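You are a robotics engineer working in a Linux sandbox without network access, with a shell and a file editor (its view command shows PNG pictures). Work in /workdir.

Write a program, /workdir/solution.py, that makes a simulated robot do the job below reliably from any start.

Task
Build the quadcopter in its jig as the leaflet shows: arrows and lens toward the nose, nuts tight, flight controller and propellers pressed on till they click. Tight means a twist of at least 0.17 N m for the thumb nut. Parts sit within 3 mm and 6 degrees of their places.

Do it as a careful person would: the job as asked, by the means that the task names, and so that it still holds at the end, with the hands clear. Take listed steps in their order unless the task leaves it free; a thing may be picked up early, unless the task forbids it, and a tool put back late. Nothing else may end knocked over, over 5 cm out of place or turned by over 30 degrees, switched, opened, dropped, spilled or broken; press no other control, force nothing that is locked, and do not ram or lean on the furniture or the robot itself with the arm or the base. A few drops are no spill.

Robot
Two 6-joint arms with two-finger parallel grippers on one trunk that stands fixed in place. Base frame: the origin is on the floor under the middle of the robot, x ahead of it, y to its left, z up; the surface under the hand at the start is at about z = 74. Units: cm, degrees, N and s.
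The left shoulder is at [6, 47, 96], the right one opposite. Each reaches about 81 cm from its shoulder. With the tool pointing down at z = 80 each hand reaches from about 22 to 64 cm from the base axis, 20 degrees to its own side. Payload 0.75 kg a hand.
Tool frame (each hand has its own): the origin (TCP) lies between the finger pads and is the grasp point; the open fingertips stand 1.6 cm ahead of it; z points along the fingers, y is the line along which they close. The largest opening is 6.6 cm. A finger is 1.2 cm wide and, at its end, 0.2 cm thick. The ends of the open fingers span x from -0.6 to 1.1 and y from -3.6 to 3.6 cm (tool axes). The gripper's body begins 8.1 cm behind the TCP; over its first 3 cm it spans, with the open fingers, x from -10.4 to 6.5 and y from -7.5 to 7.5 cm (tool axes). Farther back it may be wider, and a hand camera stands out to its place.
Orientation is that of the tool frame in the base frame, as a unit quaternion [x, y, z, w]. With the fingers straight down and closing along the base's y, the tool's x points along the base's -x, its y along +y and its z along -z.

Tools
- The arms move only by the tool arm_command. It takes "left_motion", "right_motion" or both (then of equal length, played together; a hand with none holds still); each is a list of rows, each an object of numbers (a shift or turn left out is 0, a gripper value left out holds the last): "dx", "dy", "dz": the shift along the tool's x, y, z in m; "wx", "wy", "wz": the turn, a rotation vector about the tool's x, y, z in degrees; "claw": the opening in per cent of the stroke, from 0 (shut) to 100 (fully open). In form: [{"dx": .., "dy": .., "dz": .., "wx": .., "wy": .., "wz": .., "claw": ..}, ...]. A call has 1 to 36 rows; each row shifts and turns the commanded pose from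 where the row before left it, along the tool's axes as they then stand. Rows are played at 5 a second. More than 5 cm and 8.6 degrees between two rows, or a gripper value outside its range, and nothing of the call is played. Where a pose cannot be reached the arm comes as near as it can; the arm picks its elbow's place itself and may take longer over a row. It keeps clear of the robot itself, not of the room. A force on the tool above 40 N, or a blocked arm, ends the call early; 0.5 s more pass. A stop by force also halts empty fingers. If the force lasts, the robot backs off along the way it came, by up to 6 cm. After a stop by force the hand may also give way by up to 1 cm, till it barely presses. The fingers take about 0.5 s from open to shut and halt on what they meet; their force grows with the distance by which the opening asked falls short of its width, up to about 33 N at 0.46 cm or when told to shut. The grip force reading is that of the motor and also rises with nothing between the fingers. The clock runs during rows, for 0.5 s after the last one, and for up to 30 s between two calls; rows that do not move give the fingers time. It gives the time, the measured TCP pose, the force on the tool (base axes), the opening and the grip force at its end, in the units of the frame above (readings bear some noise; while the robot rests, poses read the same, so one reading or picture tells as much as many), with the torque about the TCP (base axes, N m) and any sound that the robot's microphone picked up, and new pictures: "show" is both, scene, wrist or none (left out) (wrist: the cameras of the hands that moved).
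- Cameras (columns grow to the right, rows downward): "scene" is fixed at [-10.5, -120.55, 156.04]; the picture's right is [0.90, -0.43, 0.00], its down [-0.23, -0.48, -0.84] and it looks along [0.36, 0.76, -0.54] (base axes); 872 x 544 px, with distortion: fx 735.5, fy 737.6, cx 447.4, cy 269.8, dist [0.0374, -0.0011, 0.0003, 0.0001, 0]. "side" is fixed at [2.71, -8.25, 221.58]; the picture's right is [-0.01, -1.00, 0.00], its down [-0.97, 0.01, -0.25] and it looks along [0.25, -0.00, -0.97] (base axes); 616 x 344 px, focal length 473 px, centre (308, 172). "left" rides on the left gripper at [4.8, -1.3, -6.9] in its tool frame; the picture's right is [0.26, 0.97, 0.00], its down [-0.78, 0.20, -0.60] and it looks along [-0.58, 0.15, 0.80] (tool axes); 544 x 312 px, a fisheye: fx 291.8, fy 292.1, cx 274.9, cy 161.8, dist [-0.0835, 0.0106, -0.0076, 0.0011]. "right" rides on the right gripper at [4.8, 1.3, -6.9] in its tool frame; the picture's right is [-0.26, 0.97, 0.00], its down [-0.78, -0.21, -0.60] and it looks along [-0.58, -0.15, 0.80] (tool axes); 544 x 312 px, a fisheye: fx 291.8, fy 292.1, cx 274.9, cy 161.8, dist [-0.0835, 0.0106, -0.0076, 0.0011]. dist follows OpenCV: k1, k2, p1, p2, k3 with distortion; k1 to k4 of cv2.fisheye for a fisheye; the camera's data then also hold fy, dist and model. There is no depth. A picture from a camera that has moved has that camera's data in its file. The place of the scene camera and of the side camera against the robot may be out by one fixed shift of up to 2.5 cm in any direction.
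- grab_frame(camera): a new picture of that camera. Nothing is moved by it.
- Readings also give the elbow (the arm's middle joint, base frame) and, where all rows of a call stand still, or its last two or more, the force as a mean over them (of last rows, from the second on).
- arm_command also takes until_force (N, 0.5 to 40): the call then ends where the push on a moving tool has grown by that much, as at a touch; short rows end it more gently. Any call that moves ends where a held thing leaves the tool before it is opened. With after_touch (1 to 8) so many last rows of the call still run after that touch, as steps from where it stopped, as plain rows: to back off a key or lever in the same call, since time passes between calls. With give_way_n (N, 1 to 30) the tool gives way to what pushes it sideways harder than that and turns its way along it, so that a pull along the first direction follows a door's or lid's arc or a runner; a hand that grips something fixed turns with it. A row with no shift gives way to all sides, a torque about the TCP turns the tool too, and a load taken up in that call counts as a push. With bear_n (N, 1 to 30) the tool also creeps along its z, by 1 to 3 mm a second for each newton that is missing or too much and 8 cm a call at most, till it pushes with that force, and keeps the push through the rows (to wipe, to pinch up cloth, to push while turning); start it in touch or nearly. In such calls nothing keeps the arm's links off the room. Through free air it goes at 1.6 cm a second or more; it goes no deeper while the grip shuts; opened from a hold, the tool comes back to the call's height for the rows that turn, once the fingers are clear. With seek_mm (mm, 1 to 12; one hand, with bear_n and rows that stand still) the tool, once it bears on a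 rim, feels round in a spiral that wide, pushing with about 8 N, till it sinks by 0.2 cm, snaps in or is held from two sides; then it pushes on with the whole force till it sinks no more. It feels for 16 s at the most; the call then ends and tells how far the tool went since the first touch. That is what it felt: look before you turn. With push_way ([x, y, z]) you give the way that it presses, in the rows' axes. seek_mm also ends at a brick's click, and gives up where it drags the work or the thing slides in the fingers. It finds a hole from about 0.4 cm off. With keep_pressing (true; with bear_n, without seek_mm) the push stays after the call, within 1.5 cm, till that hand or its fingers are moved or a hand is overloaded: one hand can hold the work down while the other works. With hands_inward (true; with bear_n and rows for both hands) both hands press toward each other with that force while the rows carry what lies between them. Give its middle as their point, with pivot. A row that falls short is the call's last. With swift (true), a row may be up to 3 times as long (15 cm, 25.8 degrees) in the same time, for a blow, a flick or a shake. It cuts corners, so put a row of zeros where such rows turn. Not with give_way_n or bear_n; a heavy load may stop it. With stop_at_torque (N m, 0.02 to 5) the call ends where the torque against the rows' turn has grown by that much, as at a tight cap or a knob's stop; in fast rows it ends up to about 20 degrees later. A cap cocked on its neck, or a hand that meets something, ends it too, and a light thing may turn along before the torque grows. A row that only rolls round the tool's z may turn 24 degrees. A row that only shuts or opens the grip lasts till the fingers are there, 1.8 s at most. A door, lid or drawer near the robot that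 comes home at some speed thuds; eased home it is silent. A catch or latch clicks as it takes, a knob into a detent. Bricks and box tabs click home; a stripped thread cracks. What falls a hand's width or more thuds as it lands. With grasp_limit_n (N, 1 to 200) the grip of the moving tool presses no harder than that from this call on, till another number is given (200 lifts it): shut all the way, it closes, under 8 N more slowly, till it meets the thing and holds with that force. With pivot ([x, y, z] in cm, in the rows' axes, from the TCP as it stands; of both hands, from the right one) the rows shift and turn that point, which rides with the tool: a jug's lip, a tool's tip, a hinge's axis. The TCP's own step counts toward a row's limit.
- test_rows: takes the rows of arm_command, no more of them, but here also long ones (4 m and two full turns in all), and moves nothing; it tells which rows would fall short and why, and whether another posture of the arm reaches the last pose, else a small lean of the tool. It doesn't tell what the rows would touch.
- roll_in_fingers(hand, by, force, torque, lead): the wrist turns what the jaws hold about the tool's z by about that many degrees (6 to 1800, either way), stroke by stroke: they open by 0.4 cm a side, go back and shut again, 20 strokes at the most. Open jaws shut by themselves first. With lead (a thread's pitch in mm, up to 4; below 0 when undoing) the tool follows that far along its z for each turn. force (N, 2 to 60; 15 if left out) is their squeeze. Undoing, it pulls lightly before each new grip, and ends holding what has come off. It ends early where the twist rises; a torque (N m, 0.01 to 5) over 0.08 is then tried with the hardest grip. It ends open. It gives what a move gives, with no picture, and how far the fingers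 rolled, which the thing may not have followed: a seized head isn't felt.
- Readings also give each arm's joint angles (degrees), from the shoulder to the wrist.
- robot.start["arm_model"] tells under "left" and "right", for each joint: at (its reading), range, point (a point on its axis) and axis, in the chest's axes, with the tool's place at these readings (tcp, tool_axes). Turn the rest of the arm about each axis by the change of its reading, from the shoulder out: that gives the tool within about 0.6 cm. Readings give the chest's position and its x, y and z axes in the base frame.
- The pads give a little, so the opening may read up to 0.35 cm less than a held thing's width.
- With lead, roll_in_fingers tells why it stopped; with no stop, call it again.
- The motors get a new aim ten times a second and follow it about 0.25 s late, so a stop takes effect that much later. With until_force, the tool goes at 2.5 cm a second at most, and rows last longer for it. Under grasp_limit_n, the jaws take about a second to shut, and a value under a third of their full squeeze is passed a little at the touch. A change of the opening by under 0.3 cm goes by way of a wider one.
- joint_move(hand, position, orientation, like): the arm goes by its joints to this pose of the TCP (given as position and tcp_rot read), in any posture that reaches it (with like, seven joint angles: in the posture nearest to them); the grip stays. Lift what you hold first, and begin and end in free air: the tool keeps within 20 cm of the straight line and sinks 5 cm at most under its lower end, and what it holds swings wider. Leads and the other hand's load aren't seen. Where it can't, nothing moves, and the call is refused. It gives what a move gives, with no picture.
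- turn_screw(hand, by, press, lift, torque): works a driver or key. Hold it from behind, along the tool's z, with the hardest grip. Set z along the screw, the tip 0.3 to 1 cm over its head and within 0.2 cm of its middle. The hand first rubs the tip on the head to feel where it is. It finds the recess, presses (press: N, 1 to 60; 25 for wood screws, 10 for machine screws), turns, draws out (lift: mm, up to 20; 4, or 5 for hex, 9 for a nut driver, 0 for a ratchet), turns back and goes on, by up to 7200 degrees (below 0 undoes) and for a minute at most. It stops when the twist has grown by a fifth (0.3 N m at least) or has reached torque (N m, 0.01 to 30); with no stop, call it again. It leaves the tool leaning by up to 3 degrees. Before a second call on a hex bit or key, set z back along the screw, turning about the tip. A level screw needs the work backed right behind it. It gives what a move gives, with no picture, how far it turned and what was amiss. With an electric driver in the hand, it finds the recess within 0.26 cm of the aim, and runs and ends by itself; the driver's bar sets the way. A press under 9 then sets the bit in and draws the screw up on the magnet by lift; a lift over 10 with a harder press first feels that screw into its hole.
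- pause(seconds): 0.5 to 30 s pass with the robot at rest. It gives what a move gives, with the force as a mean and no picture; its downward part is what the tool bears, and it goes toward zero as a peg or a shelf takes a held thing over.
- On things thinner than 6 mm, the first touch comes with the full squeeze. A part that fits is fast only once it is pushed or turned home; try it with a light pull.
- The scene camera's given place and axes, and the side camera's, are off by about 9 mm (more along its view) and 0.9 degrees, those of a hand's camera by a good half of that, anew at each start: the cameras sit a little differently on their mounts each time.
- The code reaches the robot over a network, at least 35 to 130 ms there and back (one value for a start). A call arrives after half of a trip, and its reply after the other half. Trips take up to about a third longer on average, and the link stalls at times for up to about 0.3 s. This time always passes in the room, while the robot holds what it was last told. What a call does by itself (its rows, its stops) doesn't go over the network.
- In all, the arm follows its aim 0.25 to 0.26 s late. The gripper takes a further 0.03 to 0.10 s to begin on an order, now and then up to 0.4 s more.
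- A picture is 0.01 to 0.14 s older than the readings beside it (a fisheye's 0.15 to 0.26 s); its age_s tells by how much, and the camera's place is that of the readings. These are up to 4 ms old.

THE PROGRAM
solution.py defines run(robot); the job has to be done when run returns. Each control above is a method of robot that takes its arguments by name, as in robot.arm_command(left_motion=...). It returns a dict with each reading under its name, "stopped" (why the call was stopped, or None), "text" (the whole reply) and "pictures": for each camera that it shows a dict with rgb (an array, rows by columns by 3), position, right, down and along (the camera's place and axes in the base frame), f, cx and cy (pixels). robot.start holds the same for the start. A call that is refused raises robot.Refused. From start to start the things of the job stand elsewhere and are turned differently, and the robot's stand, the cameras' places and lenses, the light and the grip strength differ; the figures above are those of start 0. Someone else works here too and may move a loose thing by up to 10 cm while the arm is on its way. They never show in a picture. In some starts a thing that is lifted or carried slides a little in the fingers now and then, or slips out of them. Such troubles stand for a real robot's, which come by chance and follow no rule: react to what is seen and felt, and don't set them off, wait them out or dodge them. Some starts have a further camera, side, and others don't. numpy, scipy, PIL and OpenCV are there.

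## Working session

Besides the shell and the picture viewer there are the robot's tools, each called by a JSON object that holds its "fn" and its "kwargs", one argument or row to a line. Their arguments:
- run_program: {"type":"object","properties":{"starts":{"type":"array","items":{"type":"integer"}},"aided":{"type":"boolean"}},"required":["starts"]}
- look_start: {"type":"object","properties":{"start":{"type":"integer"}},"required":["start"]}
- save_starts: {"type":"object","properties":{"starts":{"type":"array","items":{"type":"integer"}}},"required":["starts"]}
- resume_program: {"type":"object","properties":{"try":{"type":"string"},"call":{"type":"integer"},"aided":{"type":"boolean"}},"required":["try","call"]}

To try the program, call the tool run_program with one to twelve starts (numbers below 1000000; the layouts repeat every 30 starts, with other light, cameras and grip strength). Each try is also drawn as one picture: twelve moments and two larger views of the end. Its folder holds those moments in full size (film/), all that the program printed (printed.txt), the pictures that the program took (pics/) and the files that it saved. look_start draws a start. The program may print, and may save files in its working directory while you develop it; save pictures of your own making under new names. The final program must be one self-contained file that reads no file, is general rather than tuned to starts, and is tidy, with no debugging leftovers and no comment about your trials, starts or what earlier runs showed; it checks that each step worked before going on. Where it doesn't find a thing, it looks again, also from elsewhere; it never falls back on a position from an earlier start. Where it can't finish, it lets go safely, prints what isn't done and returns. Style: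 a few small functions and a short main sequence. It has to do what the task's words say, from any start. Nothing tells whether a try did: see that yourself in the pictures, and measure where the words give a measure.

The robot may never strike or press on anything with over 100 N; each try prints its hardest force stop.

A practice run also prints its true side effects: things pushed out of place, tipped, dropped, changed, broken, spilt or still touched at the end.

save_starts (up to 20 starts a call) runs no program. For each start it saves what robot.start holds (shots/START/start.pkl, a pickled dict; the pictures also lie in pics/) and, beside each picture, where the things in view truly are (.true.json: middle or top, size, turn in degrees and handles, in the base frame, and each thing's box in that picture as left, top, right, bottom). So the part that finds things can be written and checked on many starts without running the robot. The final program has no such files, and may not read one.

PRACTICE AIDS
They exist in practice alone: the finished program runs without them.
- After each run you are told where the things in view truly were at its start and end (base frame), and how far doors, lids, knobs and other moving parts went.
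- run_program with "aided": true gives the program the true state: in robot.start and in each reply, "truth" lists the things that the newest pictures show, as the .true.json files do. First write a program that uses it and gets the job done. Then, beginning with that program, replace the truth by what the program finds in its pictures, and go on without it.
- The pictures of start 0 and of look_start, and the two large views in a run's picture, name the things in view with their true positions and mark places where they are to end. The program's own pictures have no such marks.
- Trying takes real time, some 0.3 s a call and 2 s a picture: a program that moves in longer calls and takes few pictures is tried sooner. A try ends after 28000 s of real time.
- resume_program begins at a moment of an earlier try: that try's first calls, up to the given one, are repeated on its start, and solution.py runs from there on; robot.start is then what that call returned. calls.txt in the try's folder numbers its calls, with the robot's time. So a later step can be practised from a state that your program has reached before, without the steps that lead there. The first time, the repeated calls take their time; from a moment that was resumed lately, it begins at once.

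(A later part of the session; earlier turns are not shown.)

```bash
cd /workdir; cat src/b_solids.py; cat dev/x_log.py dev/x_job.py dev/build.py dev/sub.py
```

```text
# ---------------------------------------------------------------- models of the things

TABLE = 74.0
EDGE_WEIGHT = 0.5
COLOURS = dict(  # red, green, blue and shine
    table=(135, 180, 158, 0), board=(205, 200, 188, 0), orange=(228, 115, 45, 0.1), disc=(172, 174, 186, 0.2),
    navy=(52, 60, 84, 0.05), carbon=(72, 72, 74, 0.15), seat=(135, 150, 195, 0.05), steel=(165, 165, 160, 0.25),
    black=(25, 26, 26, 0.1), red=(140, 35, 35, 0.2), brass=(160, 125, 50, 0.35), white=(225, 225, 220, 0),
    blue=(50, 100, 190, 0.05), pcb=(35, 66, 48, 0.17), yellow=(200, 160, 40, 0.05), silver=(175, 178, 182, 0.2),
    anodised=(205, 100, 25, 0.32))


class Solid:
    """The convex hull of some points, in one colour."""

    def __init__(self, points, colour):
        self.points, self.paint, self.colour = np.asarray(points, float), colour, COLOURS[colour]
        hull = ConvexHull(self.points)
        self.planes = np.unique(hull.equations.round(7), axis=0)
        face, corner = np.nonzero(hull.neighbors > np.arange(len(hull.neighbors))[:, None])
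        normals = np.stack([hull.equations[face, :3], hull.equations[hull.neighbors[face, corner], :3]], 1)
        real = (normals[:, 0] * normals[:, 1]).sum(1) < 0.9999
        self.edges = hull.simplices[face[:, None], (corner[:, None] + (1, 2)) % 3][real]
        self.normals, self.faces = normals[real], hull.simplices


class Model:
    def __init__(self, *solids):
        self.solids = solids
        self.ends = np.concatenate([s.points[s.edges] for s in solids])
        self.normals = np.concatenate([s.normals for s in solids])
        self.sharp = (self.normals[:, 0] * self.normals[:, 1]).sum(1) < 0.5
        self.owner = np.concatenate([np.full(len(s.edges), i) for i, s in enumerate(solids)])
        self.centres = np.array([(s.points.min(0) + s.points.max(0)) / 2 for s in solids])
        self.radii = np.array([norm(s.points - c, axis=1).max() for s, c in zip(solids, self.centres)])
        self.low, self.high = self.ends.min((0, 1)), self.ends.max((0, 1))


def prism(corners, z0, z1, colour):
    return Solid([(x, y, z) for z in (z0, z1) for x, y in corners], colour)


def box(x0, x1, y0, y1, z0, z1, colour):
    return prism([(x0, y0), (x1, y0), (x1, y1), (x0, y1)], z0, z1, colour)


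def lathe(rings, colour, x=0.0, y=0.0, T=np.eye(4), sides=24):
    """A round solid from its (radius, height) rings."""
    angles = np.arange(sides) * 2 * np.pi / sides
    mean = 2 / (1 + np.sinc(1 / sides))
    return Solid(move(T, [(x + mean * r * np.cos(a), y + mean * r * np.sin(a), z) for r, z in rings for a in angles]), colour)


def cylinder(r, z0, z1, colour, x=0.0, y=0.0, **options):
    return lathe([(r, z0), (r, z1)], colour, x, y, **options)


def spot(r, z, colour, x=0.0, y=0.0):
    return cylinder(r, z - 0.01, z + 0.005, colour, x, y)


def arrow(z, tip, neck, tail, head, shaft):
    return [prism([(tip, 0), (neck, head), (neck, -head)], z - 0.01, z + 0.005, 'white'),
            box(neck - 0.01, tail, -shaft, shaft, z - 0.01, z + 0.005, 'white')]


# The jig's x points away from its nose. A part's origin is the middle of its underside
# (of a motor arm: its hole for the post), and its x is the jig's once it is mounted.
CORNERS = ((1, 1), (1, -1), (-1, 1), (-1, -1))
BOARD, DECK, POST, POST_TOP, MOTOR = 0.8, 2.1, 2.6, 6.4, 9.05


def jig_model():
    solids = [box(-11.75, 11.75, -11.75, 11.75, 0, BOARD, 'board'), box(-7.47, 4.66, -4.05, 4.05, BOARD, 1.6, 'navy'),
              box(-6.8, 4.0, -3.4, 3.4, 1.5, DECK, 'carbon')]
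    solids += [box(*wall, DECK, 3.1, 'seat') for wall in (
        (-6.56, -6.34, -1.56, 1.56), (-4.09, -3.87, -1.56, 1.56), (-6.56, -3.87, -1.56, -1.34), (-6.56, -3.87, 1.34, 1.56))]
    for a, b in CORNERS:
        solids += [spot(1.9, BOARD, 'disc' if a == b else 'orange', 9 * a, 9 * b),
                   cylinder(0.24, DECK, POST_TOP, 'steel', POST * a, POST * b, sides=10),
                   cylinder(0.19, DECK, DECK + 0.38, 'steel', POST * a / 2, POST * b / 2, sides=8)]
    return Model(*solids)


def arm_model(colour):
    return Model(box(-2.59, MOTOR, -0.7, 0.7, 0, 0.45, 'carbon'), box(2.8, 5.37, -0.58, 0.58, 0.45, 0.8, colour),
                 cylinder(1.48, 0, 0.45, 'carbon', MOTOR), cylinder(0.98, -1.3, 0, 'black', MOTOR),
                 cylinder(1.39, 0.45, 1.12, 'black', MOTOR), cylinder(1.39, 1.12, 2.27, colour, MOTOR),
                 cylinder(0.245, 2.27, 3.35, 'steel', MOTOR, sides=10),
                 spot(0.26, 0.45, 'black'), spot(0.23, 0.45, 'black', -1.9))


def propeller_model(colour, handed):
    stations = ((0.6, 0.42, 1.02, -0.43, 0.57), (1.4, 0.67, 1.06, -0.52, 0.51), (2.4, 0.965, 1.075, -0.68, 0.5),
                (3.4, 1.01, 1.03, -0.69, 0.54), (4.4, 0.865, 0.96, -0.64, 0.6), (5.4, 0.545, 0.92, -0.565, 0.72),
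                (6.36, 0.01, 0.82, -0.335, 0.76))
    blades = [Solid([(way * x, way * handed * y, z + dz) for x, *edges in pair for y, z in (edges[:2], edges[2:])
                     for dz in (-0.03, 0.03)], colour) for way in (1, -1) for pair in itertools.pairwise(stations)]
    return Model(lathe([(0.8, 0), (0.8, 1.49), (0.57, 1.78), (0.1, 1.87)], colour), *blades)


def leaflet_model():
    face = [(x + back, y, z) for x, z in ((0, 0), (14.8, 26.3)) for y in (-21, 21) for back in (0, 0.3)]
    return Model(Solid(face, 'white'))


@lru_cache(maxsize=64)
def fingers_model(opening):
    """Both fingers in the tool's frame."""
    wedge = [(0.88, 0, 1.63), (-0.08, 0, 1.67), (0.88, 0.1, 1.6), (-0.08, 0.1, 1.63), (2.11, 0.5, -3.93),
             (1.8, 2.42, -3.38), (-2.6, 0.33, -6.5), (-2.2, 2.3, -4.6), (2.1, 0.7, -7.5)]
    knuckle = [(1.6 + 1.1 * np.cos(a), y, -5.2 + 1.55 * np.sin(a)) for a in np.arange(10) * np.pi / 5 for y in (0.65, 2.55)]
    knuckle += [(x, y, -8.5) for x in (-2, 1.2) for y in (0.5, 3.2)]
    return Model(*(Solid([(x, side * (y + opening / 2), z) for x, y, z in points], 'black')
                   for side in (1, -1) for points in (wedge, knuckle)))


MODELS = {
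    'jig': jig_model(),
    'leaflet': leaflet_model(),
    'rack': Model(box(-1.78, 1.78, -10.5, 10.5, 0, 0.5, 'board')),
    'rail': Model(box(-11.45, 11.45, -1.17, 1.17, 0, 0.45, 'board'), box(-10.45, 10.45, -0.5, 0.5, 0.45, 1.3, 'board')),
    'orange arm': arm_model('anodised'),
    'silver arm': arm_model('silver'),
    'power board': Model(box(-3.4, 3.4, -3.4, 3.4, 0, 0.25, 'carbon'), box(-1.85, 1.85, -1.85, 1.85, 0.25, 1.15, 'pcb'),
                         *arrow(1.15, -1.45, -0.69, 0.02, 0.63, 0.22), box(0.74, 1.09, -0.79, 0.79, 1.15, 1.55, 'board'),
                         box(3.3, 5.2, -0.75, 0.75, 0.25, 1.0, 'yellow')),
    'flight controller': Model(box(-1.8, 1.8, -1.8, 1.8, 0, 1.2, 'blue'), *arrow(1.2, -1.15, 0.02, 1.12, 0.97, 0.35)),
    'camera': Model(box(-0.98, 0.98, -1.18, 1.18, 0, 2.78, 'red'), cylinder(0.74, 0.98, 1.98, 'black', T=pose((0, 0, 1.95), rot('y', -90)))),
    'spacer': Model(cylinder(0.64, 0, 2.6, 'red'), spot(0.27, 2.6, 'black')),
    'top plate': Model(box(-3.4, 3.4, -3.4, 3.4, 0, 0.25, 'carbon'), lathe([(1.24, 0.25), (1.24, 1.17), (1.06, 1.35)], 'white')),
    'nut': Model(cylinder(1.05, 0.45, 1.6, 'brass'), cylinder(0.65, 0, 0.46, 'brass'), spot(0.265, 1.6, 'black')),
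    'orange propeller': propeller_model('orange', 1),
    'white propeller': propeller_model('white', -1),
}


import pickle, time, base64, zlib, traceback
np.set_printoptions(suppress=True, linewidth=200, precision=3)
LOG, POINTS, STATE = [], [], None
import builtins, resource
NOTES, TRACE = [], open('trace.txt', 'w', buffering=1)
def print(*a, **k):
    builtins.print(*a, file=TRACE)
    if str(a[0]).startswith(('Trying', 'Stopped', '  STOPPED')): NOTES.append(f'[{LOG and LOG[-1][1]}] ' + ' '.join(map(str, a))[:110].replace('Trying again: ', ''))
def summary(robot, bench):
    builtins.print('; '.join(NOTES[:14]), f'| filled {len(bench.filled)} cpu {time.process_time():.0f} rss {resource.getrusage(0).ru_maxrss // 1000}')
class Logged:
    def __init__(s, robot):
        s.r = robot; s.start = robot.start; s.Refused = robot.Refused; s.n = 0; s.t = robot.start['t']
    def __getattr__(s, name):
        def call(**k):
            o = getattr(s.r, name)(**k); s.n += 1; s.t = o.get('t', s.t)
            LOG.append(('call', s.n, name, {a: len(b) * [0] if 'motion' in a else b for a, b in k.items()}, {a: b for a, b in o.items() if a not in ('pictures', 'text')}))
            if o.get('stopped') and 'touch' not in o['stopped']: print('  STOPPED', s.n, name, o['stopped'][:150])
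            return o
        return call
_look = Hand.look
def look(self, *a, **k):
    v = _look(self, *a, **k); v.n = self.robot.n; v.side = self.side
    LOG.append(('view', self.robot.n, self.side, dict(T=v.T, raw=v.raw, opening=self.opening, camera=self.camera, gain=v.gain, pic={a: b for a, b in self.reply['pictures'][self.side].items() if a != 'rgb'})))
    return v
Hand.look = look
_play = Hand.play
def play(self, aims, *a, **k):
    r0, a0 = self.raw, self.aim
    o = _play(self, aims, *a, **k)
    LOG.append(('play', self.robot.n, self.side, dict(raw0=r0, aim0=a0, aim=self.aim, raw=self.raw, heading=self.heading.copy(), q=self.q)))
    return o
Hand.play = play
_fit = Fit.__init__
def _name(m): return next((k for k, v in MODELS.items() if v is m), None)
def fit_init(self, view, *a, **k):
    _fit(self, view, *a, **k)
    if hasattr(view, 'n') and hasattr(self, 'last'):
        LOG.append(('fit', view.n, view.side, dict(names=[_name(m) for m, T in self.bodies], T=self.T, score=self.score, count=self.count, pixels=self.last.pixels.astype(np.float16), good=self.agreement > .4, body=self.T @ self.bodies[0][1])))
Fit.__init__ = fit_init
def state_of(bench):
    things = list(bench.things)
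    if bench.jig and bench.jig not in things: things.append(bench.jig)
    def enc(x):
        if isinstance(x, Thing):
            if x not in things: things.append(x)
            return ('@thing', things.index(x))
        if isinstance(x, Hand): return ('@hand', bench.hands.index(x))
        if isinstance(x, Model): return ('@model', _name(x))
        if isinstance(x, list): return [enc(y) for y in x]
        if isinstance(x, tuple): return tuple(enc(y) for y in x)
        if isinstance(x, dict): return {k: enc(y) for k, y in x.items()}
        return x
    d = lambda o, skip: {k: enc(v) for k, v in vars(o).items() if k not in skip}
    s = dict(bench=d(bench, ('hands', 'robot', 'views')), hands=[d(h, ('robot', 'reply')) for h in bench.hands])
    s['bench']['bare'] = ('@bits', np.packbits(bench.bare))
    s['things'] = [d(t, ()) for t in things]; s['n'] = getattr(bench.hands[0].robot, 'n', 0)
    return pickle.loads(pickle.dumps(s))
def restore(bench, s):
    things = [Thing(t['name'], t['T']) for t in s['things']]
    def dec(x):
        if isinstance(x, tuple) and len(x) == 2 and isinstance(x[0], str) and x[0][:1] == '@':
            if x[0] == '@bits': return np.unpackbits(x[1])[:CELLS[0] * CELLS[1]].reshape(CELLS) > 0
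            return things[x[1]] if x[0] == '@thing' else bench.hands[x[1]] if x[0] == '@hand' else MODELS[x[1]]
        if isinstance(x, list): return [dec(y) for y in x]
        if isinstance(x, tuple): return tuple(dec(y) for y in x)
        if isinstance(x, dict): return {k: dec(y) for k, y in x.items()}
        return x
    if isinstance(s['bench']['filled'], list): s['bench']['filled'] = dict.fromkeys(s['bench']['filled']); [h.pop('sounds', 0) for h in s['hands']]
    for o, d in [(bench, s['bench']), *zip(bench.hands, s['hands']), *zip(things, s['things'])]:
        for k, v in d.items(): setattr(o, k, dec(v))
    bench.hands[0].robot.n = s['n']
def checkpoint(bench, label):
    s = state_of(bench); POINTS.append((label, s)); print(f"[{s['n']}] t={bench.hands[0].robot.t:.0f} {label}")
    if 'MISHAP' in label: save()
def save(**more):
    pickle.dump(dict(log=LOG, points=POINTS, **more), open('log.pkl', 'wb'))
def begin(robot):
    robot = Logged(robot)
    if STATE:
        pic = dict(rgb=np.zeros((9, 9, 3), np.uint8), f=1, fy=1, cx=1, cy=1, dist=[0] * 4, right=(1, 0, 0), down=(0, 1, 0), along=(0, 0, 1), position=(0, 0, 0))
        robot.start = dict(robot.start, pictures=dict(left=pic, right=pic))
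    bench = Bench(robot)
    if STATE: restore(bench, pickle.loads(zlib.decompress(base64.b64decode(STATE))))
    return robot, bench

def run(robot):
    robot, bench = begin(robot)
    try:
        try:
            if not STATE:
                survey(bench, [view for hand in bench.hands for view in learn_arm(bench, hand)])
            elif bench.lost or any(hand.load for hand in bench.hands):
                recover(bench, [next(seat for k, seat in enumerate(SEATS) if k not in bench.filled)])
            for step in STEPS:
                fill(bench, step)
        except (Unfinished, Mishap) as trouble:
            print(f'Stopped, as {trouble}. Not mounted:', ', '.join(seat.name for k, seat in enumerate(SEATS) if k not in bench.filled))
        withdraw(bench)
    except Exception:
        traceback.print_exc(file=__import__('sys').stdout)
    finally:
        save()
        summary(robot, bench)
"""build.py [extra files] [--state file.pkl | run:label]"""
import sys,glob,pickle,zlib,base64
sys.path.insert(0,'/workdir/dev')
def source(extra=()):
    return ''.join(open(f).read() for f in sorted(glob.glob('/workdir/src/*.py')))+''.join('\n'+open(f).read() for f in extra)
if __name__=='__main__':
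    a=sys.argv[1:]; st=None
    if '--state' in a:
        k=a.index('--state'); w=a[k+1]; a=a[:k]
        if w.endswith('.pkl'): st=pickle.load(open(w,'rb'))
        else:
            d,label=w.split(':'); d=sorted(glob.glob('/workdir/runs/'+d+('' if '_' in d else '_*')))[0]
            st=[s for l,s in pickle.load(open(d+'/log.pkl','rb'))['points'] if (str(s['n'])==label if label.isdigit() else label in l)][-1]
        print('resume at call',st['n'])
    s=source(a).rstrip()+'\n'
    if st: s=s.replace('STATE = [], [], None','STATE = [], [], '+repr(base64.b64encode(zlib.compress(pickle.dumps(st)))))
    compile(s,'solution.py','exec'); open('/workdir/solution.py','w').write(s)
def sub(p,*pairs):
    s=open('/workdir/'+p).read()
    for a,b in zip(pairs[::2],pairs[1::2]):
        assert a in s,a
        s=s.replace(a,b)
    open('/workdir/'+p,'w').write(s)
def between(p,a,b,new):
    s=open('/workdir/'+p).read(); i=s.index(a); j=s.index(b,i+1) if b else len(s)
    open('/workdir/'+p,'w').write(s[:i]+new+s[j:])
```

```bash
cd /workdir; for d in runs/026_*; do echo "== $d"; head -c 1500 $d/printed.txt | head -8 | cut -c1-900; done
```

```text
== runs/026_start31
[162]   STOPPED 162 arm_command stopped in row 3 (left hand): the held thing left the tool; the commanded pose is no; [162] a white propeller slipped out; [236] a orange arm is not where it was; [266]   STOPPED 266 arm_command stopped in row 1 (left hand): the force on the tool passed its limit at 40 N (the re; [266] stopped in row 1 (left hand): the force on the tool passed its limit at 40 N (the readings are f; [285] a orange arm was missed; [318]   STOPPED 318 arm_command stopped in row 1 (left hand): the force on the tool passed its limit at 40 N (the re; [318] stopped in row 1 (left hand): the force on the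 tool passed its limit at 40 N (the readings are f; [439]   STOPPED 439 arm_command stopped in row 1 (left hand): the force on the tool passed its limit at 40 N (the re; [439] stopped in row 1 (left hand): the force on the tool passed its limit at 40 N (the readings are f; [457]   
== runs/026_start32
[214] a orange propeller is not where it was; [688] the spacer needs another grip; [691] no way was found to bring a spacer to its place; [691] no way was found to bring a spacer to its place; [691] no way was found to bring a spacer to its place; [1041]   STOPPED 1041 joint_move stopped (left hand): the held thing left the tool; the commanded pose is now the mea; [1041] stopped (left hand): the held thing left the tool; the commanded pose is now the measured one; [1634] a orange propeller is not where it was; [2033] no orange propeller is to be seen | filled 20 cpu 302 rss 355
== runs/026_start33
solution.py:1088: RuntimeWarning: Mean of empty slice.
  way = view.T[:3, 3] - corners.mean(0)
numpy/_core/_methods.py:136: RuntimeWarning: invalid value encountered in divide
  ret = um.true_divide(
solution.py:1089: RuntimeWarning: Mean of empty slice.
  return view.sees(view.pixels(corners)).mean() ** 2 * unit(way)[2] / norm(way)
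numpy/_core/_methods.py:144: RuntimeWarning: invalid value encountered in scalar divide
  ret = ret.dtype.type(ret / rcount)
== runs/026_start34
solution.py:1088: RuntimeWarning: Mean of empty slice.
  way = view.T[:3, 3] - corners.mean(0)
numpy/_core/_methods.py:136: RuntimeWarning: invalid value encountered in divide
  ret = um.true_divide(
solution.py:1089: RuntimeWarning: Mean of empty slice.
  return view.sees(view.pixels(corners)).mean() ** 2 * unit(way)[2] / norm(way)
numpy/_core/_methods.py:144: RuntimeWarning: invalid value encountered in scalar divide
  ret = ret.dtype.type(ret / rcount)
== runs/026_start35
[410] the orange arm does not go on; [604] the orange arm does not go on; [796] the orange arm does not go on; [991] the orange arm does not go on; [1120] a orange arm was missed; [1148] a orange arm was missed; [1400] no orange arm is to be seen; [1501] no orange arm is to be seen; [1661] no orange arm is to be seen; [1848] no orange arm is to be seen; [2011] no orange arm is to be seen; [2150] no orange arm is to be seen; [2310] no orange arm is to be seen; [2506] no orange arm is to be seen | filled 3 cpu 563 rss 301
== runs/026_start39
[377] a silver arm slipped out; [378]   STOPPED 378 joint_move stopped (right hand): the held thing left the tool; the commanded pose is now the mea; [378] stopped (right hand): the held thing left the tool; the commanded pose is now the measured one; [403] the silver arm needs another grip; [435] the silver arm needs another grip; [1001] a nut is not where it was; [1029] a nut is not where it was; [1059] a nut is not under the fingers; [1084] a nut is not where it was; [1213] a nut is not under the fingers; [1243] a nut is not under the fingers; [1268] a nut is not where it was; [1351] a nut has come off its post; [2270]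 no nut is to be seen | filled 15 cpu 385 rss 281
== runs/026_start43
[163] a orange propeller is not under the fingers; [1894] the white propeller does not go on | filled 20 cpu 210 rss 350
== runs/026_start50
[238] no silver arm is to be seen; [361] a orange arm was missed; [402] a orange arm was missed | filled 20 cpu 246 rss 268
== runs/026_start52
[618] the flight controller does not go on; [2313] the white propeller does not go on | filled 20 cpu 238 rss 349
== runs/026_start55
[162] it found no way there; nothing moved; [176] a orange propeller is not where it was | filled 20 cpu 206 rss 352
== runs/026_start57
[365] no silver arm is to be seen | filled 20 cpu 255 rss 292
== runs/026_start59
[227] it found no way there; nothing moved; [234] it found no way there; nothing moved; [241] it found no way there; nothing moved; [248] it found no way there; nothing moved | filled 20 cpu 250 rss 350
```

```bash
cd /workdir; cat src/c_vision.py src/d_map.py; cat dev/runlib.py dev/t_plan.py dev/t_survey.py; cat /tmp/sv.sh; nproc; free -g
```

```text
# ---------------------------------------------------------------- fitting models to pictures

class View:
    """A hand camera's picture; T is the best knowledge of the camera's pose."""

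    def __init__(self, picture, gain=1.0):
        self.picture, self.gain = picture['rgb'], white_balance(picture['rgb'], gain)
        self.mask = np.zeros(self.picture.shape[:2], np.uint8)
        self.focal = np.array([picture['f'], picture['fy']])
        self.centre = np.array([picture['cx'], picture['cy']])
        self.dist = np.r_[picture['dist'][::-1], 1.0]
        axes = np.array([picture['right'], picture['down'], picture['along']]).T
        self.T = pose(picture['position'], Rotation.from_matrix(axes).as_matrix())

    @property
    def rgb(self):
        return self.picture * np.float32(self.gain)

    def project(self, points):
        """Pixels of points given in the camera's frame."""
        off_axis = np.hypot(points[..., 0], points[..., 1]) + 1e-9
        angle = np.minimum(np.arctan2(off_axis, points[..., 2]), 1.35)
        scale = angle * np.polyval(self.dist, angle ** 2) / off_axis
        return points[..., :2] * scale[..., None] * self.focal + self.centre

    def pixels(self, points):
        return self.project(move(inv(self.T), points))

    def inside(self, pixels, margin=4):
        height, width = self.mask.shape
        u, v = pixels[..., 0], pixels[..., 1]
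        in_lens = norm((pixels - self.centre) / self.focal, axis=-1) < 0.93
        return in_lens & (u > margin) & (u < width - 1 - margin) & (v > margin) & (v < height - 1 - margin)

    def hide(self, model, T, margin=2):
        """Masks what a model, given in the camera's frame, covers."""
        mask = np.zeros_like(self.mask)
        for solid in model.solids:
            corners = move(T, solid.points[solid.faces])
            rings = np.concatenate([np.linspace(corners[:, k - 1], corners[:, k], 6, axis=1) for k in range(3)], 1)
            for ring in np.rint(self.project(rings)).astype(np.int32, order='C'):
                cv2.fillPoly(mask, [ring], 1)
        self.mask = cv2.dilate(mask, cv2.getStructuringElement(cv2.MORPH_ELLIPSE, (2 * margin + 1,) * 2))

    def sees(self, pixels):
        u, v = (np.clip(np.rint(pixels[..., k]), 0, self.mask.shape[1 - k] - 1).astype(int) for k in (0, 1))
        return self.inside(pixels) & (self.mask[v, u] == 0)

    def colours(self, pixels):
        pixels = pixels.astype(np.float32)
        seen = cv2.remap(np.float32(self.picture), pixels[..., 0], pixels[..., 1], cv2.INTER_LINEAR, borderMode=cv2.BORDER_REPLICATE)
        return seen * np.float32(self.gain)


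def white_balance(rgb, default):
    """The gains that give the green table its standard colour."""
    pixels = rgb[::3, ::3].reshape(-1, 3).astype(float)
    red, green, blue = (pixels * default).T
    table = pixels[(green > 1.12 * red) & (green > 0.98 * blue) & (green > 70) & (pixels.max(1) < 250)]
    if len(table) < 500:
        return default
    low, high = np.percentile(table[:, 1], (40, 90))
    return COLOURS['table'][:3] / np.median(table[(table[:, 1] >= low) & (table[:, 1] <= high)], axis=0)


def cast(eye, rays, bodies):
    """What rays from the eye meet first: distance, body, solid and the colour to expect."""
    with np.errstate(divide='ignore'):
        depth = np.where(rays[:, 2] < 0, (TABLE - eye[2]) / rays[:, 2], 1e6) + 3.0
    owner = np.full((len(rays), 2), -1)
    colour = np.tile(np.array(COLOURS['table'], np.float32), (len(rays), 1))
    for b, (model, T) in enumerate(bodies):
        origin, ways = move(inv(T), eye), rays @ T[:3, :3]
        offsets = model.centres - origin
        along = ways @ offsets.T
        near = (offsets ** 2).sum(1) - np.maximum(along, 0) ** 2 < model.radii ** 2
        for s in np.flatnonzero(near.any(0)):
            solid, ids = model.solids[s], np.flatnonzero(near[:, s])
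            slope = ways[ids] @ solid.planes[:, :3].T + 1e-12
            t = -(solid.planes[:, :3] @ origin + solid.planes[:, 3]) / slope
            entries = np.where(slope < 0, t, -1e9)
            entry = entries.max(1)
            hit = (entry < np.where(slope > 0, t, 1e9).min(1)) & (entry > 0) & (entry < depth[ids])
            upward = solid.planes[entries[hit].argmax(1), :3] @ T[2, :3]
            ids = ids[hit]
            depth[ids], owner[ids] = entry[hit], (b, s)
            colour[ids] = solid.colour
            colour[ids, :3] *= 0.65 + 0.35 * np.maximum(upward, 0)[:, None]
    return depth, owner, colour


class Outline:
    """Points on the visible edges of some bodies, with the colours expected on both sides."""

    def __init__(self, view, bodies, others=(), spacing=3.0):
        eye = view.T[:3, 3]
        found = [self.sample(view, model, T, b, spacing) for b, (model, T) in enumerate(bodies)]
        points, tangents, owner, edge, share = (np.concatenate(a) for a in zip(*found))
        distance = norm(points - eye, axis=1)
        aside = unit(np.cross(tangents, points - eye)) * (1.8 * distance / view.focal[0])[:, None]
        rays = unit(np.concatenate([points + aside, points - aside]) - eye)
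        depth, met, colour = (a.reshape(2, len(points), *a.shape[1:]) for a in cast(eye, rays, [*bodies, *others]))
        own = (met == owner).all(2)
        keep = own.any(0) & (own | (depth > distance * 0.985 - 0.05)).all(0)
        keep &= norm(tone(colour[0, :, :3]) - tone(colour[1, :, :3]), axis=1) > 0.09
        pixels = view.pixels(points)
        along = unit(view.pixels(points + 0.01 * tangents) - pixels)
        normals = along[:, ::-1] * (1, -1)
        normals *= np.sign(((view.pixels(points + aside) - pixels) * normals).sum(1))[:, None]
        self.view, self.points, self.pixels, self.normals = view, points[keep], pixels[keep], normals[keep]
        self.sides, self.owner, self.edge, self.share = colour[:, keep], owner[keep], edge[keep], share[keep]
        self.crease = own.all(0)[keep]
        self.leverage = self.normals @ np.linalg.cholesky(inv(self.normals.T @ self.normals + np.eye(2)))

    @staticmethod
    def sample(view, model, T, body, spacing):
        eye = move(inv(T), view.T[:3, 3])
        facing = np.einsum('efk,ek->ef', model.normals, eye - model.ends[:, 0]) > 0
        edges = np.flatnonzero((facing[:, 0] != facing[:, 1]) | (facing.all(1) & model.sharp))
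        ends = move(T, model.ends[edges])
        rays = unit(ends - view.T[:3, 3])
        lengths = np.r_[0, np.cumsum(norm(rays[:, 0] - rays[:, 1], axis=1) * view.focal[0])]
        where = np.interp(np.arange(spacing / 2, lengths[-1], spacing), lengths, np.arange(len(lengths)))
        index, share = where.astype(int), where % 1
        way = ends[index, 1] - ends[index, 0]
        points = ends[index, 0] + share[:, None] * way
        keep = view.sees(view.pixels(points))
        edges = edges[index[keep]]
        owner = np.c_[np.full(len(edges), body), model.owner[edges]]
        return points[keep], unit(way[keep]), owner, edges, share[keep]

    def profiles(self, reach):
        """How well the picture shows the expected edge at each half pixel across it, and its slope."""
        offsets = np.arange(-reach - 2.5, reach + 2.6, 0.5)
        line = self.pixels[:, None] + offsets[:, None] * self.normals[:, None]
        along = self.normals[:, None, ::-1] * (1, -1)
        seen = sum(self.view.colours(line + k * along) for k in (-1, 0, 1)) / 3
        slope = norm(seen[:, 7:-3] - seen[:, 3:-7], axis=2)
        sharp = np.minimum(1.3 * slope / (norm(seen[:, 10:] - seen[:, :-10], axis=2) + 6), 1)
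        shade = tone(seen)
        first, second = shade[:, 9:-1], shade[:, 1:-9]
        expected = [under_light(colour[:, None], side) for colour, side in zip(self.sides, (seen[:, 9:-1], seen[:, 1:-9]))]
        step = np.where(self.crease[:, None, None], np.float32([0.2, 0, 0]) * np.sign(
            self.sides[0, :, :1] - self.sides[1, :, :1])[:, None], expected[0] - expected[1])
        change = np.maximum(((first - second) * unit(step)).sum(2), 0)
        agree = change / (norm(first - second, axis=2) + 0.01)
        strength = np.tanh(change / (0.3 * norm(step, axis=2) + 0.05))
        like = np.exp(-(((first - expected[0]) ** 2).sum(2) + ((second - expected[1]) ** 2).sum(2)) / 0.2)
        score = sharp * agree ** 2 * strength * (0.2 + 0.8 * like) * self.view.sees(line[:, 5:-5])
        return offsets[5:-5], score, slope

    def matches(self, reach):
        """For each point the offset to its edge in the picture, and how good that edge is."""
        offsets, score, slope = self.profiles(reach)
        peak = (slope[:, 1:-1] >= slope[:, :-2]) & (slope[:, 1:-1] > slope[:, 2:])
        rank = score[:, 1:-1] * peak * np.exp(-0.7 * (offsets[1:-1] / reach) ** 2)
        n, best = np.arange(len(rank)), rank.argmax(1) + 1
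        before, at, after = slope[n, best - 1], slope[n, best], slope[n, best + 1]
        shift = np.clip(0.25 * (before - after) / np.minimum(before - 2 * at + after, -1e-6), -0.25, 0.25)
        return offsets[best] + shift, score[n, best] * peak[n, best - 1]

    def jacobian(self, frame):
        """Pixels across each edge for each cm and degree that the bodies move in this frame."""
        local = move(inv(frame), self.points)
        steps = np.eye(6) * 0.01
        moved = np.array([self.view.pixels(move(frame @ from_vector(step), local)) for step in steps])
        return np.einsum('jnk,nk->nj', moved - self.pixels, self.normals) / 0.01


def tone(rgb):
    """Colours as brightness and two tints; brightness counts little, as it changes with the light."""
    return np.log(rgb + 25) @ np.array([[0.17, 0.707, -0.408], [0.17, -0.707, -0.408], [0.17, 0, 0.816]], np.float32)


def under_light(colour, seen):
    """The tone nearest to a seen colour that a colour (with its shine) may take in shade or glare."""
    colour, shine = colour[..., :3], colour[..., 3]
    glare = np.clip(seen.min(-1) - 1.05 * colour.min(-1), 0, 500 * shine)
    expected = tone(np.minimum(colour + glare[..., None], 255))
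    expected[..., 0] += np.clip(tone(seen)[..., 0] - expected[..., 0], -0.16 - shine / 2, 0.04 + shine / 3)
    return expected


class Fit:
    """Fits bodies that move together with a frame; spread is the doubt about that frame's pose.

    The score is the share of their edges that the picture bears out, with all directions counting alike.
    """

    def __init__(self, view, bodies, frame, spread, others=(), reach=10, spacing=3.0):
        self.view, self.others, self.spacing = view, others, spacing
        self.bodies = [(model, inv(frame) @ T) for model, T in bodies]
        self.start = self.T = frame
        spread = np.asarray(spread, float)
        self.prior = np.diag(spread ** -2.0) if spread.ndim == 1 else inv(spread)
        self.information, self.score, self.count = np.zeros((6, 6)), 0.0, 0
        if reach > 4:
            self.search(reach)
        for reach in (4, 2.5, 2):
            self.refine(reach)

    def outline(self):
        return Outline(self.view, [(model, self.T @ T) for model, T in self.bodies], self.others, self.spacing)

    def search(self, reach):
        """Tries many poses at once and narrows down on the best."""
        outline = self.outline()
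        if len(outline.points) < 8:
            return
        pick = slice(None, None, len(outline.points) // 300 + 1)
        score, J = outline.profiles(reach)[1][pick].astype(np.float32), outline.jacobian(self.T)[pick]
        doubt, weight = inv(self.prior + J.T @ J / len(J) / reach ** 2), (outline.leverage[pick] ** 2).sum(1)
        random, best, n = np.random.default_rng(0), np.zeros((1, 6)), np.arange(len(J))
        for scale, blur in ((1.0, 4.0), (0.4, 3.0), (0.2, 2.0), (0.1, 1.0)):
            smooth = cv2.GaussianBlur(score, (0, 1), blur) * blur ** 0.5
            smooth[:, [0, -1]] = 0
            tries = best[random.integers(len(best), size=1500)]
            tries = np.r_[best, tries + scale * random.multivariate_normal(np.zeros(6), doubt, 1500)]
            index = np.clip(np.rint(2 * (tries @ J.T + reach)), 0, 4 * reach).astype(int)
            merit = np.average(smooth[n, index], 1, weight) - 0.004 * np.einsum('ti,ij,tj->t', tries, self.prior, tries)
            best = tries[np.argsort(-merit)[:12]]
        self.T = self.T @ from_vector(best[0])

    def refine(self, reach):
        outline = self.outline()
        self.count = len(outline.points)
        if self.count < 8:
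            self.score = 0.0
            return
        (offset, quality), J = outline.matches(reach), outline.jacobian(self.T)
        drift, step = to_vector(inv(self.start) @ self.T), np.zeros(6)
        for width in np.array([0.6, 0.45, 0.3, 0.3, 0.3]) * reach:
            weight = quality / (1 + ((offset - J @ step) / width) ** 2) ** 2
            self.information = (J.T * weight) @ J * EDGE_WEIGHT
            step = np.linalg.solve(self.information + self.prior,
                                   (J.T * weight) @ offset * EDGE_WEIGHT - self.prior @ drift)
        self.T = self.T @ from_vector(step)
        self.agreement = (quality > 0.2) * np.exp(-0.5 * (offset - J @ step) ** 2)
        self.score = float(abs(np.linalg.det((outline.leverage.T * self.agreement) @ outline.leverage)) ** 0.5)
        self.last, self.plain = outline, self.agreement.mean()  #D

    @property
    def doubt(self):
        return inv(self.information + self.prior)


# ---------------------------------------------------------------- finding things on the table

CLASSES = dict(table=('table',), dark=('carbon', 'black', 'navy'), board=('board',), white=('white',),
               grey=('silver', 'disc', 'steel'), red=('red',), orange=('orange', 'anodised'), brass=('brass', 'yellow'),
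               blue=('blue', 'seat'), pcb=('pcb',))
CLASS_OF = {paint: i for i, paints in enumerate(CLASSES.values()) for paint in paints}
BARE = CLASS_OF['table']
CELL, CORNER, CELLS = 0.2, np.array([14.0, -76.0]), (390, 750)
LAYERS = np.array([0.3, 1.1, 2.0, 3.0])


def cells_of(points):
    index = np.rint((points[..., :2] - CORNER) / CELL).astype(int)
    return np.clip(index[..., 0], 0, CELLS[0] - 1), np.clip(index[..., 1], 0, CELLS[1] - 1)


@lru_cache
def cell_centres():
    return np.moveaxis(np.indices(CELLS), 0, -1) * CELL + CORNER


def on_table(places, height=0.0):
    return np.insert(places, 2, TABLE + height, -1)


@lru_cache
def class_table():
    """How well each colour, in 64 steps a channel, fits each class in shade, light or glare."""
    seen = tone(np.moveaxis(np.indices((64, 64, 64)), 0, -1).astype(np.float32) * 4 + 2)
    misfit = np.full((64, 64, 64, len(CLASSES)), np.inf, np.float32)
    for paint, c in CLASS_OF.items():
        *colour, shine = COLOURS[paint]
        for light, glare in [*zip((0.45, 0.6, 0.72, 0.85, 1, 1.12), [0] * 6), *zip([1] * 4, (100, 200, 350, 500))]:
            expected = tone(np.minimum(light * np.float32(colour) + glare * shine, 255).astype(np.float32))
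            rare = 0.012 * (1 - light) ** 2 + 2e-5 * glare * (shine > 0)
            misfit[..., c] = np.minimum(misfit[..., c], ((seen - expected) ** 2 * (0.5, 1, 1)).sum(-1) + rare)
    return np.exp((misfit.min(-1, keepdims=True) - misfit) / 0.004)


def classes_of(rgb):
    return class_table()[tuple(np.moveaxis(np.minimum(rgb, 255).astype(int) // 4, -1, 0))]


def from_above(model, T, grid):
    """Height and solid of a model's top over the points of a grid; the solid is -1 beside it."""
    height, which = np.full(len(grid), -np.inf), np.full(len(grid), -1)
    for s, solid in enumerate(model.solids):
        corners = move(T, solid.points)[:, :2]
        ids = np.flatnonzero(((grid >= corners.min(0)) & (grid <= corners.max(0))).all(1))
        planes = solid.planes @ inv(T)
        rise = np.where(abs(planes[:, 2]) < 1e-6, 1e-6, planes[:, 2])
        z = -(grid[ids] @ planes[:, :2].T + planes[:, 3]) / rise
        top = np.where(rise > 0, z, np.inf).min(1)
        hit = (top >= np.where(rise < 0, z, -np.inf).max(1)) & (top > height[ids])
        height[ids[hit]], which[ids[hit]] = top[hit], s
    return height, which


def plan_of(model, T):
    """The height of a model's top above the table, and its solid, in each cell."""
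    height, which = from_above(model, T, cell_centres().reshape(-1, 2))
    return np.maximum(height - TABLE, 0).reshape(CELLS), which.reshape(CELLS)


def pattern(model, rest):
    """What a resting model looks like from above: for each colour class its points and layers."""
    corners = move(rest, model.ends.reshape(-1, 3))[:, :2]
    step = max(0.2, np.sqrt(np.ptp(corners, axis=0).prod()) / 30)
    axes = [np.arange(low - 2 - 2 * step, high + 2 + 2 * step, step) for low, high in zip(corners.min(0), corners.max(0))]
    grid = np.stack(np.meshgrid(*axes, indexing='ij'), -1)
    height, which = (a.reshape(grid.shape[:2]) for a in from_above(model, rest, grid.reshape(-1, 2)))
    classes = np.array([CLASS_OF[solid.paint] for solid in model.solids] + [-1])[which]
    layer = abs(np.maximum(height, 0)[..., None] - LAYERS).argmin(-1)
    low = (which >= 0) & (height < 3.5)
    away = cv2.distanceTransform((~low).astype(np.uint8), cv2.DIST_L2, 3) * step
    areas = {int(c): (classes == c) & low for c in np.unique(classes[low])}
    areas = {c: area for c, area in areas.items() if area.sum() * step ** 2 > 0.7}
    areas[BARE] = (which < 0) & (away > 0.6) & (away < 0.9 + step)
    return {c: (grid[area][::area.sum() // 70 + 1], layer[area][::area.sum() // 70 + 1]) for c, area in areas.items()}


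def sight(view, points):
    """The pixels of some points, and how much this picture tells about each."""
    distance, pixels = norm(points - view.T[:3, 3], axis=-1), view.pixels(points)
    steep = (view.T[2, 3] - points[..., 2]) / distance
    return pixels, steep ** 4 * (30 / np.maximum(distance, 20)) ** 2 * (view.sees(pixels) & (steep > 0.4))


class Mosaic:
    """The share of pictures that show each colour class at each cell and at a few heights."""

    def __init__(self, views):
        self.shares = np.zeros((len(LAYERS), *CELLS, len(CLASSES)), np.float32)
        self.ground, total = np.zeros(CELLS), np.zeros((len(LAYERS), *CELLS, 1), np.float32)
        for view in views:
            classes = classes_of(view.rgb)
            coarse = sight(view, on_table(cell_centres()[::10, ::10]))[1] > 0
            shown = cv2.resize(cv2.dilate(coarse.astype(np.uint8), np.ones((5, 5))), CELLS[::-1], interpolation=cv2.INTER_NEAREST)
            for (k, z), cells in itertools.product(enumerate(LAYERS), np.array_split(np.argwhere(shown), 6)):
                pixels, weight = sight(view, on_table(cells * CELL + CORNER, z))
                (i, j), (u, v), weight = cells[weight > 0].T, np.rint(pixels[weight > 0]).astype(int).T, weight[weight > 0, None]
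                self.shares[k, i, j] += classes[v, u] * weight
                total[k, i, j] += weight
        self.shares /= total + 1e-6

    def explain(self, model, T):
        """Counts what a known thing shows of itself as bare ground."""
        height, which = plan_of(model, T)
        own = classes_of(np.array([solid.colour[:3] for solid in model.solids]))[which[which >= 0]]
        shares = self.shares[:, which >= 0]
        bare = np.maximum(shares[..., BARE], 0.8 * (shares * own).max(-1))
        self.shares[:, which >= 0] = shares * (1 - 0.7 * own ** 0.5)
        self.shares[:, which >= 0, BARE] = bare
        self.ground = np.maximum(self.ground, height)

    def bare(self):
        """The cells where there is nothing but the table and known things."""
        cells = (self.shares[0, ..., BARE] > 0.5) | (self.ground > 0)
        return cv2.morphologyEx(cells.astype(np.uint8), cv2.MORPH_CLOSE, np.ones((13, 13))) > 0

    def search(self, model, rest, yaws, allowed, count, step=1):
        """The best places for a model, as (score, pose)."""
        def match(places, turn, stride):
            shares = [self.shares[layer[::stride], *cells_of(places[:, None] + (points[::stride] - anchor) @ turn.T), c]
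                      for c, (points, layer) in areas.items()]
            return np.exp(np.mean([np.log(0.85 * share + 0.15).mean(1) + 0.3 * np.log(share.mean(1) + 0.02) for share in shares], axis=0))

        areas = pattern(model, rest)
        key = min((c for c in areas if c != BARE), key=lambda c: (self.shares[1, ..., c] * allowed).sum())
        anchor = areas[key][0][norm(areas[key][0] - areas[key][0].mean(0), axis=1).argmin()]
        near = self.shares[..., key].max(0) * allowed > 0.25
        near[np.arange(CELLS[0]) % step > 0] = near[:, np.arange(CELLS[1]) % step > 0] = False
        found, best, cells = [], [], cell_centres()[near]
        for yaw in yaws:
            turn = rot('z', yaw)[:2, :2]
            places = cells[np.argsort(-match(cells, turn, 7))[:4000 // len(yaws) + 100]]
            found += [(score, place, yaw) for score, place in zip(match(places, turn, 1), places) if score > 0.2]
        apart = max(1.6, 0.3 * (model.high - model.low).max())
        found.sort(key=lambda item: -item[0])
        while found and len(best) < count:
            score, place, yaw = found[0]
            best.append((float(score), flat(*place - rot('z', yaw)[:2, :2] @ anchor, TABLE, yaw) @ rest))
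            found = [item for item in found if abs(item[1] - place).max() > apart or abs(wrapped(item[2] - yaw)) > 120]
        return best
from lib import *
import os,re,json
from fake import Fake
exec(open('/workdir/dev/x_log.py').read().split('_look = ')[0].replace("open('trace.txt', 'w', buffering=1)",'sys.stdout')); _s=open('/workdir/dev/x_log.py').read()
exec('def _name(m): return next((k for k, v in MODELS.items() if v is m), None)\n'+_s[_s.index('def state_of'):])
class Run:
    def __init__(s,d):
        s.d=d if d.startswith('/') else sorted(glob.glob('/workdir/runs/'+d+('' if '_' in d else '_*')))[0]
        s.data=pickle.load(open(s.d+'/log.pkl','rb')); s.log=s.data['log']; s.points=s.data['points']; s.start=int(re.search(r'start(\d+)',s.d).group(1))
        fs=[f for f in glob.glob(s.d+'/pics/*.png') if re.search(r'/\d+_(left|right).png',f) and not os.path.basename(f).startswith('000_')]
        fs.sort(key=lambda f:int(os.path.basename(f).split('_')[0])); s.meta=[e for e in s.log if e[0]=='view']
        s.files=fs[len(fs)-len(s.meta):] if len(s.meta) else []
    def bench(s,k=-1):
        b=Bench(Logged(Fake(s.start%30)))
        if isinstance(k,str): k=[i for i,p in enumerate(s.points) if k in p[0]][-1]
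        restore(b,s.points[k][1])
        if len(b.hands[0].errors)==19:
            for h in b.hands: h.errors=h.errors[:18]; h.sightings=[(a,T@pose((0,0,-.4)),w) for a,T,w in h.sightings]
            calibrate(b)
        return b
    def view(s,i,b=None):
        _,n,side,m=s.meta[i]; v=View(dict(m['pic'],rgb=cv2.imread(s.files[i])[...,::-1].copy()),m['gain'])
        v.T,v.raw,v.side,v.n,v.opening,cam=m['T'],m['raw'],side,n,m['opening'],m['camera']
        if b: v.hand=h=b.hands[side=='right']; v.T=h.camera_at(v.raw); cam=h.camera
        v.cam=cam; v.tool=v.T@inv(cam); v.hide(fingers_model(round(v.opening,1)),inv(cam),3); return v
    def views(s,b=None): return [s.view(i,b) for i in range(len(s.meta))]
    def at(s,n): return int(np.argmin([abs(e[1]-n) for e in s.meta]))
    def calls(s): return [e for e in s.log if e[0]=='call']
def image(v,sc=1): return draw(v,[],sc)
NAMES={'orange motor arm':'orange arm','silver motor arm':'silver arm','nose camera':'camera','red spacer':'spacer'}
def true_things(s):
    out={}
    for f in glob.glob(f'/workdir/shots/{s%30}/pics/*.true.json'):
        for t in json.load(open(f))['things']: out[tuple(t['centre'])]=(NAMES.get(t['name'],t['name']),np.array(t['centre']),t['yaw'])
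    return list(out.values())
import sys; sys.path.insert(0,'/workdir/dev')
from runlib import *
import lib
log=[]
def pick(bench,thing,grip): grip.hand.load=thing
def set_down(bench,hand,spot): hand.load.T=spot; hand.load=None
def mount(bench,hand,seat,goal):
    if seat.name=='nut':
        ways=[(h,t,longest_arc(bench,h,hand.load,goal,t)) for h in bench.hands for t in (HOLDS['nut'][0].tool(0,tilt,0,0) for tilt in TILTS if abs(tilt)<40)]
        h,t,y=max(ways,key=lambda way:np.log(len(way[2]))-tilt_of(way[1])/35); log.append(f'n{h.side[0]}{tilt_of(t):.0f}/{y[0]-y[-1]:.0f}')
    note_done(bench,hand.load,seat,goal); hand.load=None
def pr(*a):
    if a[0]=='  relay' or a[3]>9: log.append(f'{a[0][2].upper()}:{a[1][:3]}{a[1].split()[-1][:3]}({a[3]:.0f},{a[5]})')
vars(lib).update(pick=pick,set_down=set_down,mount=mount,print=pr,checkpoint=lambda *a:0)
J=pickle.load(open('/workdir/dev/jigs.pkl','rb')); base=pickle.load(open('/tmp/found0.pkl','rb'))
def layout(s):
    b=Bench(Logged(Fake(s))); restore(b,base); j=np.array([46.1 if J[s][0]<48.3 else 50.5,J[s][1]]); b.jig.T=flat(*j,TABLE)
    b.things=[b.jig,Thing('rail',flat(*j+(-6.5,22.8),TABLE)),Thing('rack',flat(*j+(3.5,-27.5),TABLE))]; rng=np.random.default_rng(s)
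    for h in b.hands: h.errors=h.errors.copy(); h.errors[:6]=rng.normal(0,1,6)*(1.2,.7,.7,3,1.2,3)
    for n,p,y in true_things(s):
        if n not in MODELS: continue
        t=Thing(n,np.eye(4)); R=rot('z',y+(0 if 'arm' in n else 90))@(rot('y',-6.75) if 'arm' in n and p[2]<76 else np.eye(3)); t.T=pose(p-R@t.middle,R); b.things.append(t)
    b.bare=(abs(cell_centres()-(47,0))<(22,64)).all(-1)
    for T in [T for c,T in free_spots(b,Thing('nut',np.eye(4)),b.bodies())[::7] if c<1.5 and T[2,3]<74.1][::-1]:
        if len(loose(b,'nut'))<4 and rng.random()<.08 and min(norm(T[:2,3]-x[:2]) for x in SHOULDERS.values())<62 and all(norm(T[:2,3]-o.T[:2,3])>5 for o in loose(b)): b.things.append(Thing('nut',T))
    return b
if __name__=='__main__':
  for s in map(int,sys.argv[1:]):
    b=layout(s); t0=time.time(); log.clear()
    try:
        for step in STEPS:
            while seats := [seat for seat in step if SEATS.index(seat) not in b.filled]:
                advance(b, seats)
                if len(log)>40: raise Mishap('loop')
    except Mishap as e: log.append(f'FAIL {e}')
    print(s,b.jig.T[:2,3].round(1),*log,round(time.time()-t0),flush=True)
"""t_survey.py [-v] starts: the survey's finds from the pictures of run 026"""
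import sys; sys.path.insert(0,'/workdir/dev')
from runlib import *
import builtins
V='-v' in sys.argv
def print(*a,**k):
    if V or not str(a[0]).startswith('   '): builtins.print(*a,**k)
import lib; lib.print=lambda *a,**k: None if 'found' in str(a[0]) else builtins.print(*a,**k)
def load(s):
    r=Run(s if '_' in s else '026_start'+s); b=r.bench(0); n=r.points[0][1]['n']; vs=[r.view(i,b) for i,e in enumerate(r.meta) if e[1]<=n]; b.things=[b.jig]; b.setbacks=int('-t' in sys.argv)
    return r,b,vs
def check(b,s):
    tt=true_things(s); out=[]
    for t in b.things[1:]:
        c=t.middle; m=[(norm(c-p),p,y) for n,p,y in tt if n==t.name]
        if t.fixed: out.append(f'{t.name} {(inv(b.jig.T)@t.T)[:3,3].round(1)} {tilt_of(t.T):.1f}'); continue
        d,p,y=min(m,key=lambda a:a[0]) if m else (0,c,yaw_of(t.T)-90)
        e=wrapped(yaw_of(t.T)-y-(0 if 'arm' in t.name else 90),dict(spacer=1e-3,nut=1e-3,plate=90,propeller=180).get(t.kind,360))
        if d>1.2 or abs(e)>3 or t.merit[0]<.2 or V: print(' ',t.name,np.round(t.merit,2),c.round(1),'err',(c-p).round(2),round(e,1),'tilt',to_vector(inv(flat(0,0,0,yaw_of(t.T)))@t.T)[3:5].round(1))
    print('  fixed',*out,'missing',missing(b,FIXTURES+PARTS))
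if __name__=='__main__':
  for s in [a for a in sys.argv[1:] if a[0]!='-']:
    r,b,vs=load(s); t=time.time()
    places = cell_centres()
    beyond = np.minimum(*(norm(places - shoulder[:2], axis=2) for shoulder in SHOULDERS.values())) - 75
    beyond = np.max([beyond, 25 - places[..., 0], abs(places[..., 1]) - 64], axis=0)
    find(b,vs,beyond<6); print(s,len(vs),'views',round(time.time()-t),'s'); check(b,r.start)
cd /workdir; (python3 dev/t_survey.py $1 31 33 35 43 52 57 > /tmp/o1 2>&1 &  python3 dev/t_survey.py $1 32 34 39 50 55 59 > /tmp/o2 2>&1; wait); cat /tmp/o1 /tmp/o2 | sed 's/ 0.0 / /g;s/ 0. \]/]/g' | cut -c1-150; date
2
               total        used        free      shared  buff/cache   available
Mem:               3           0           3           0           0           3
Swap:              0           0           0
```

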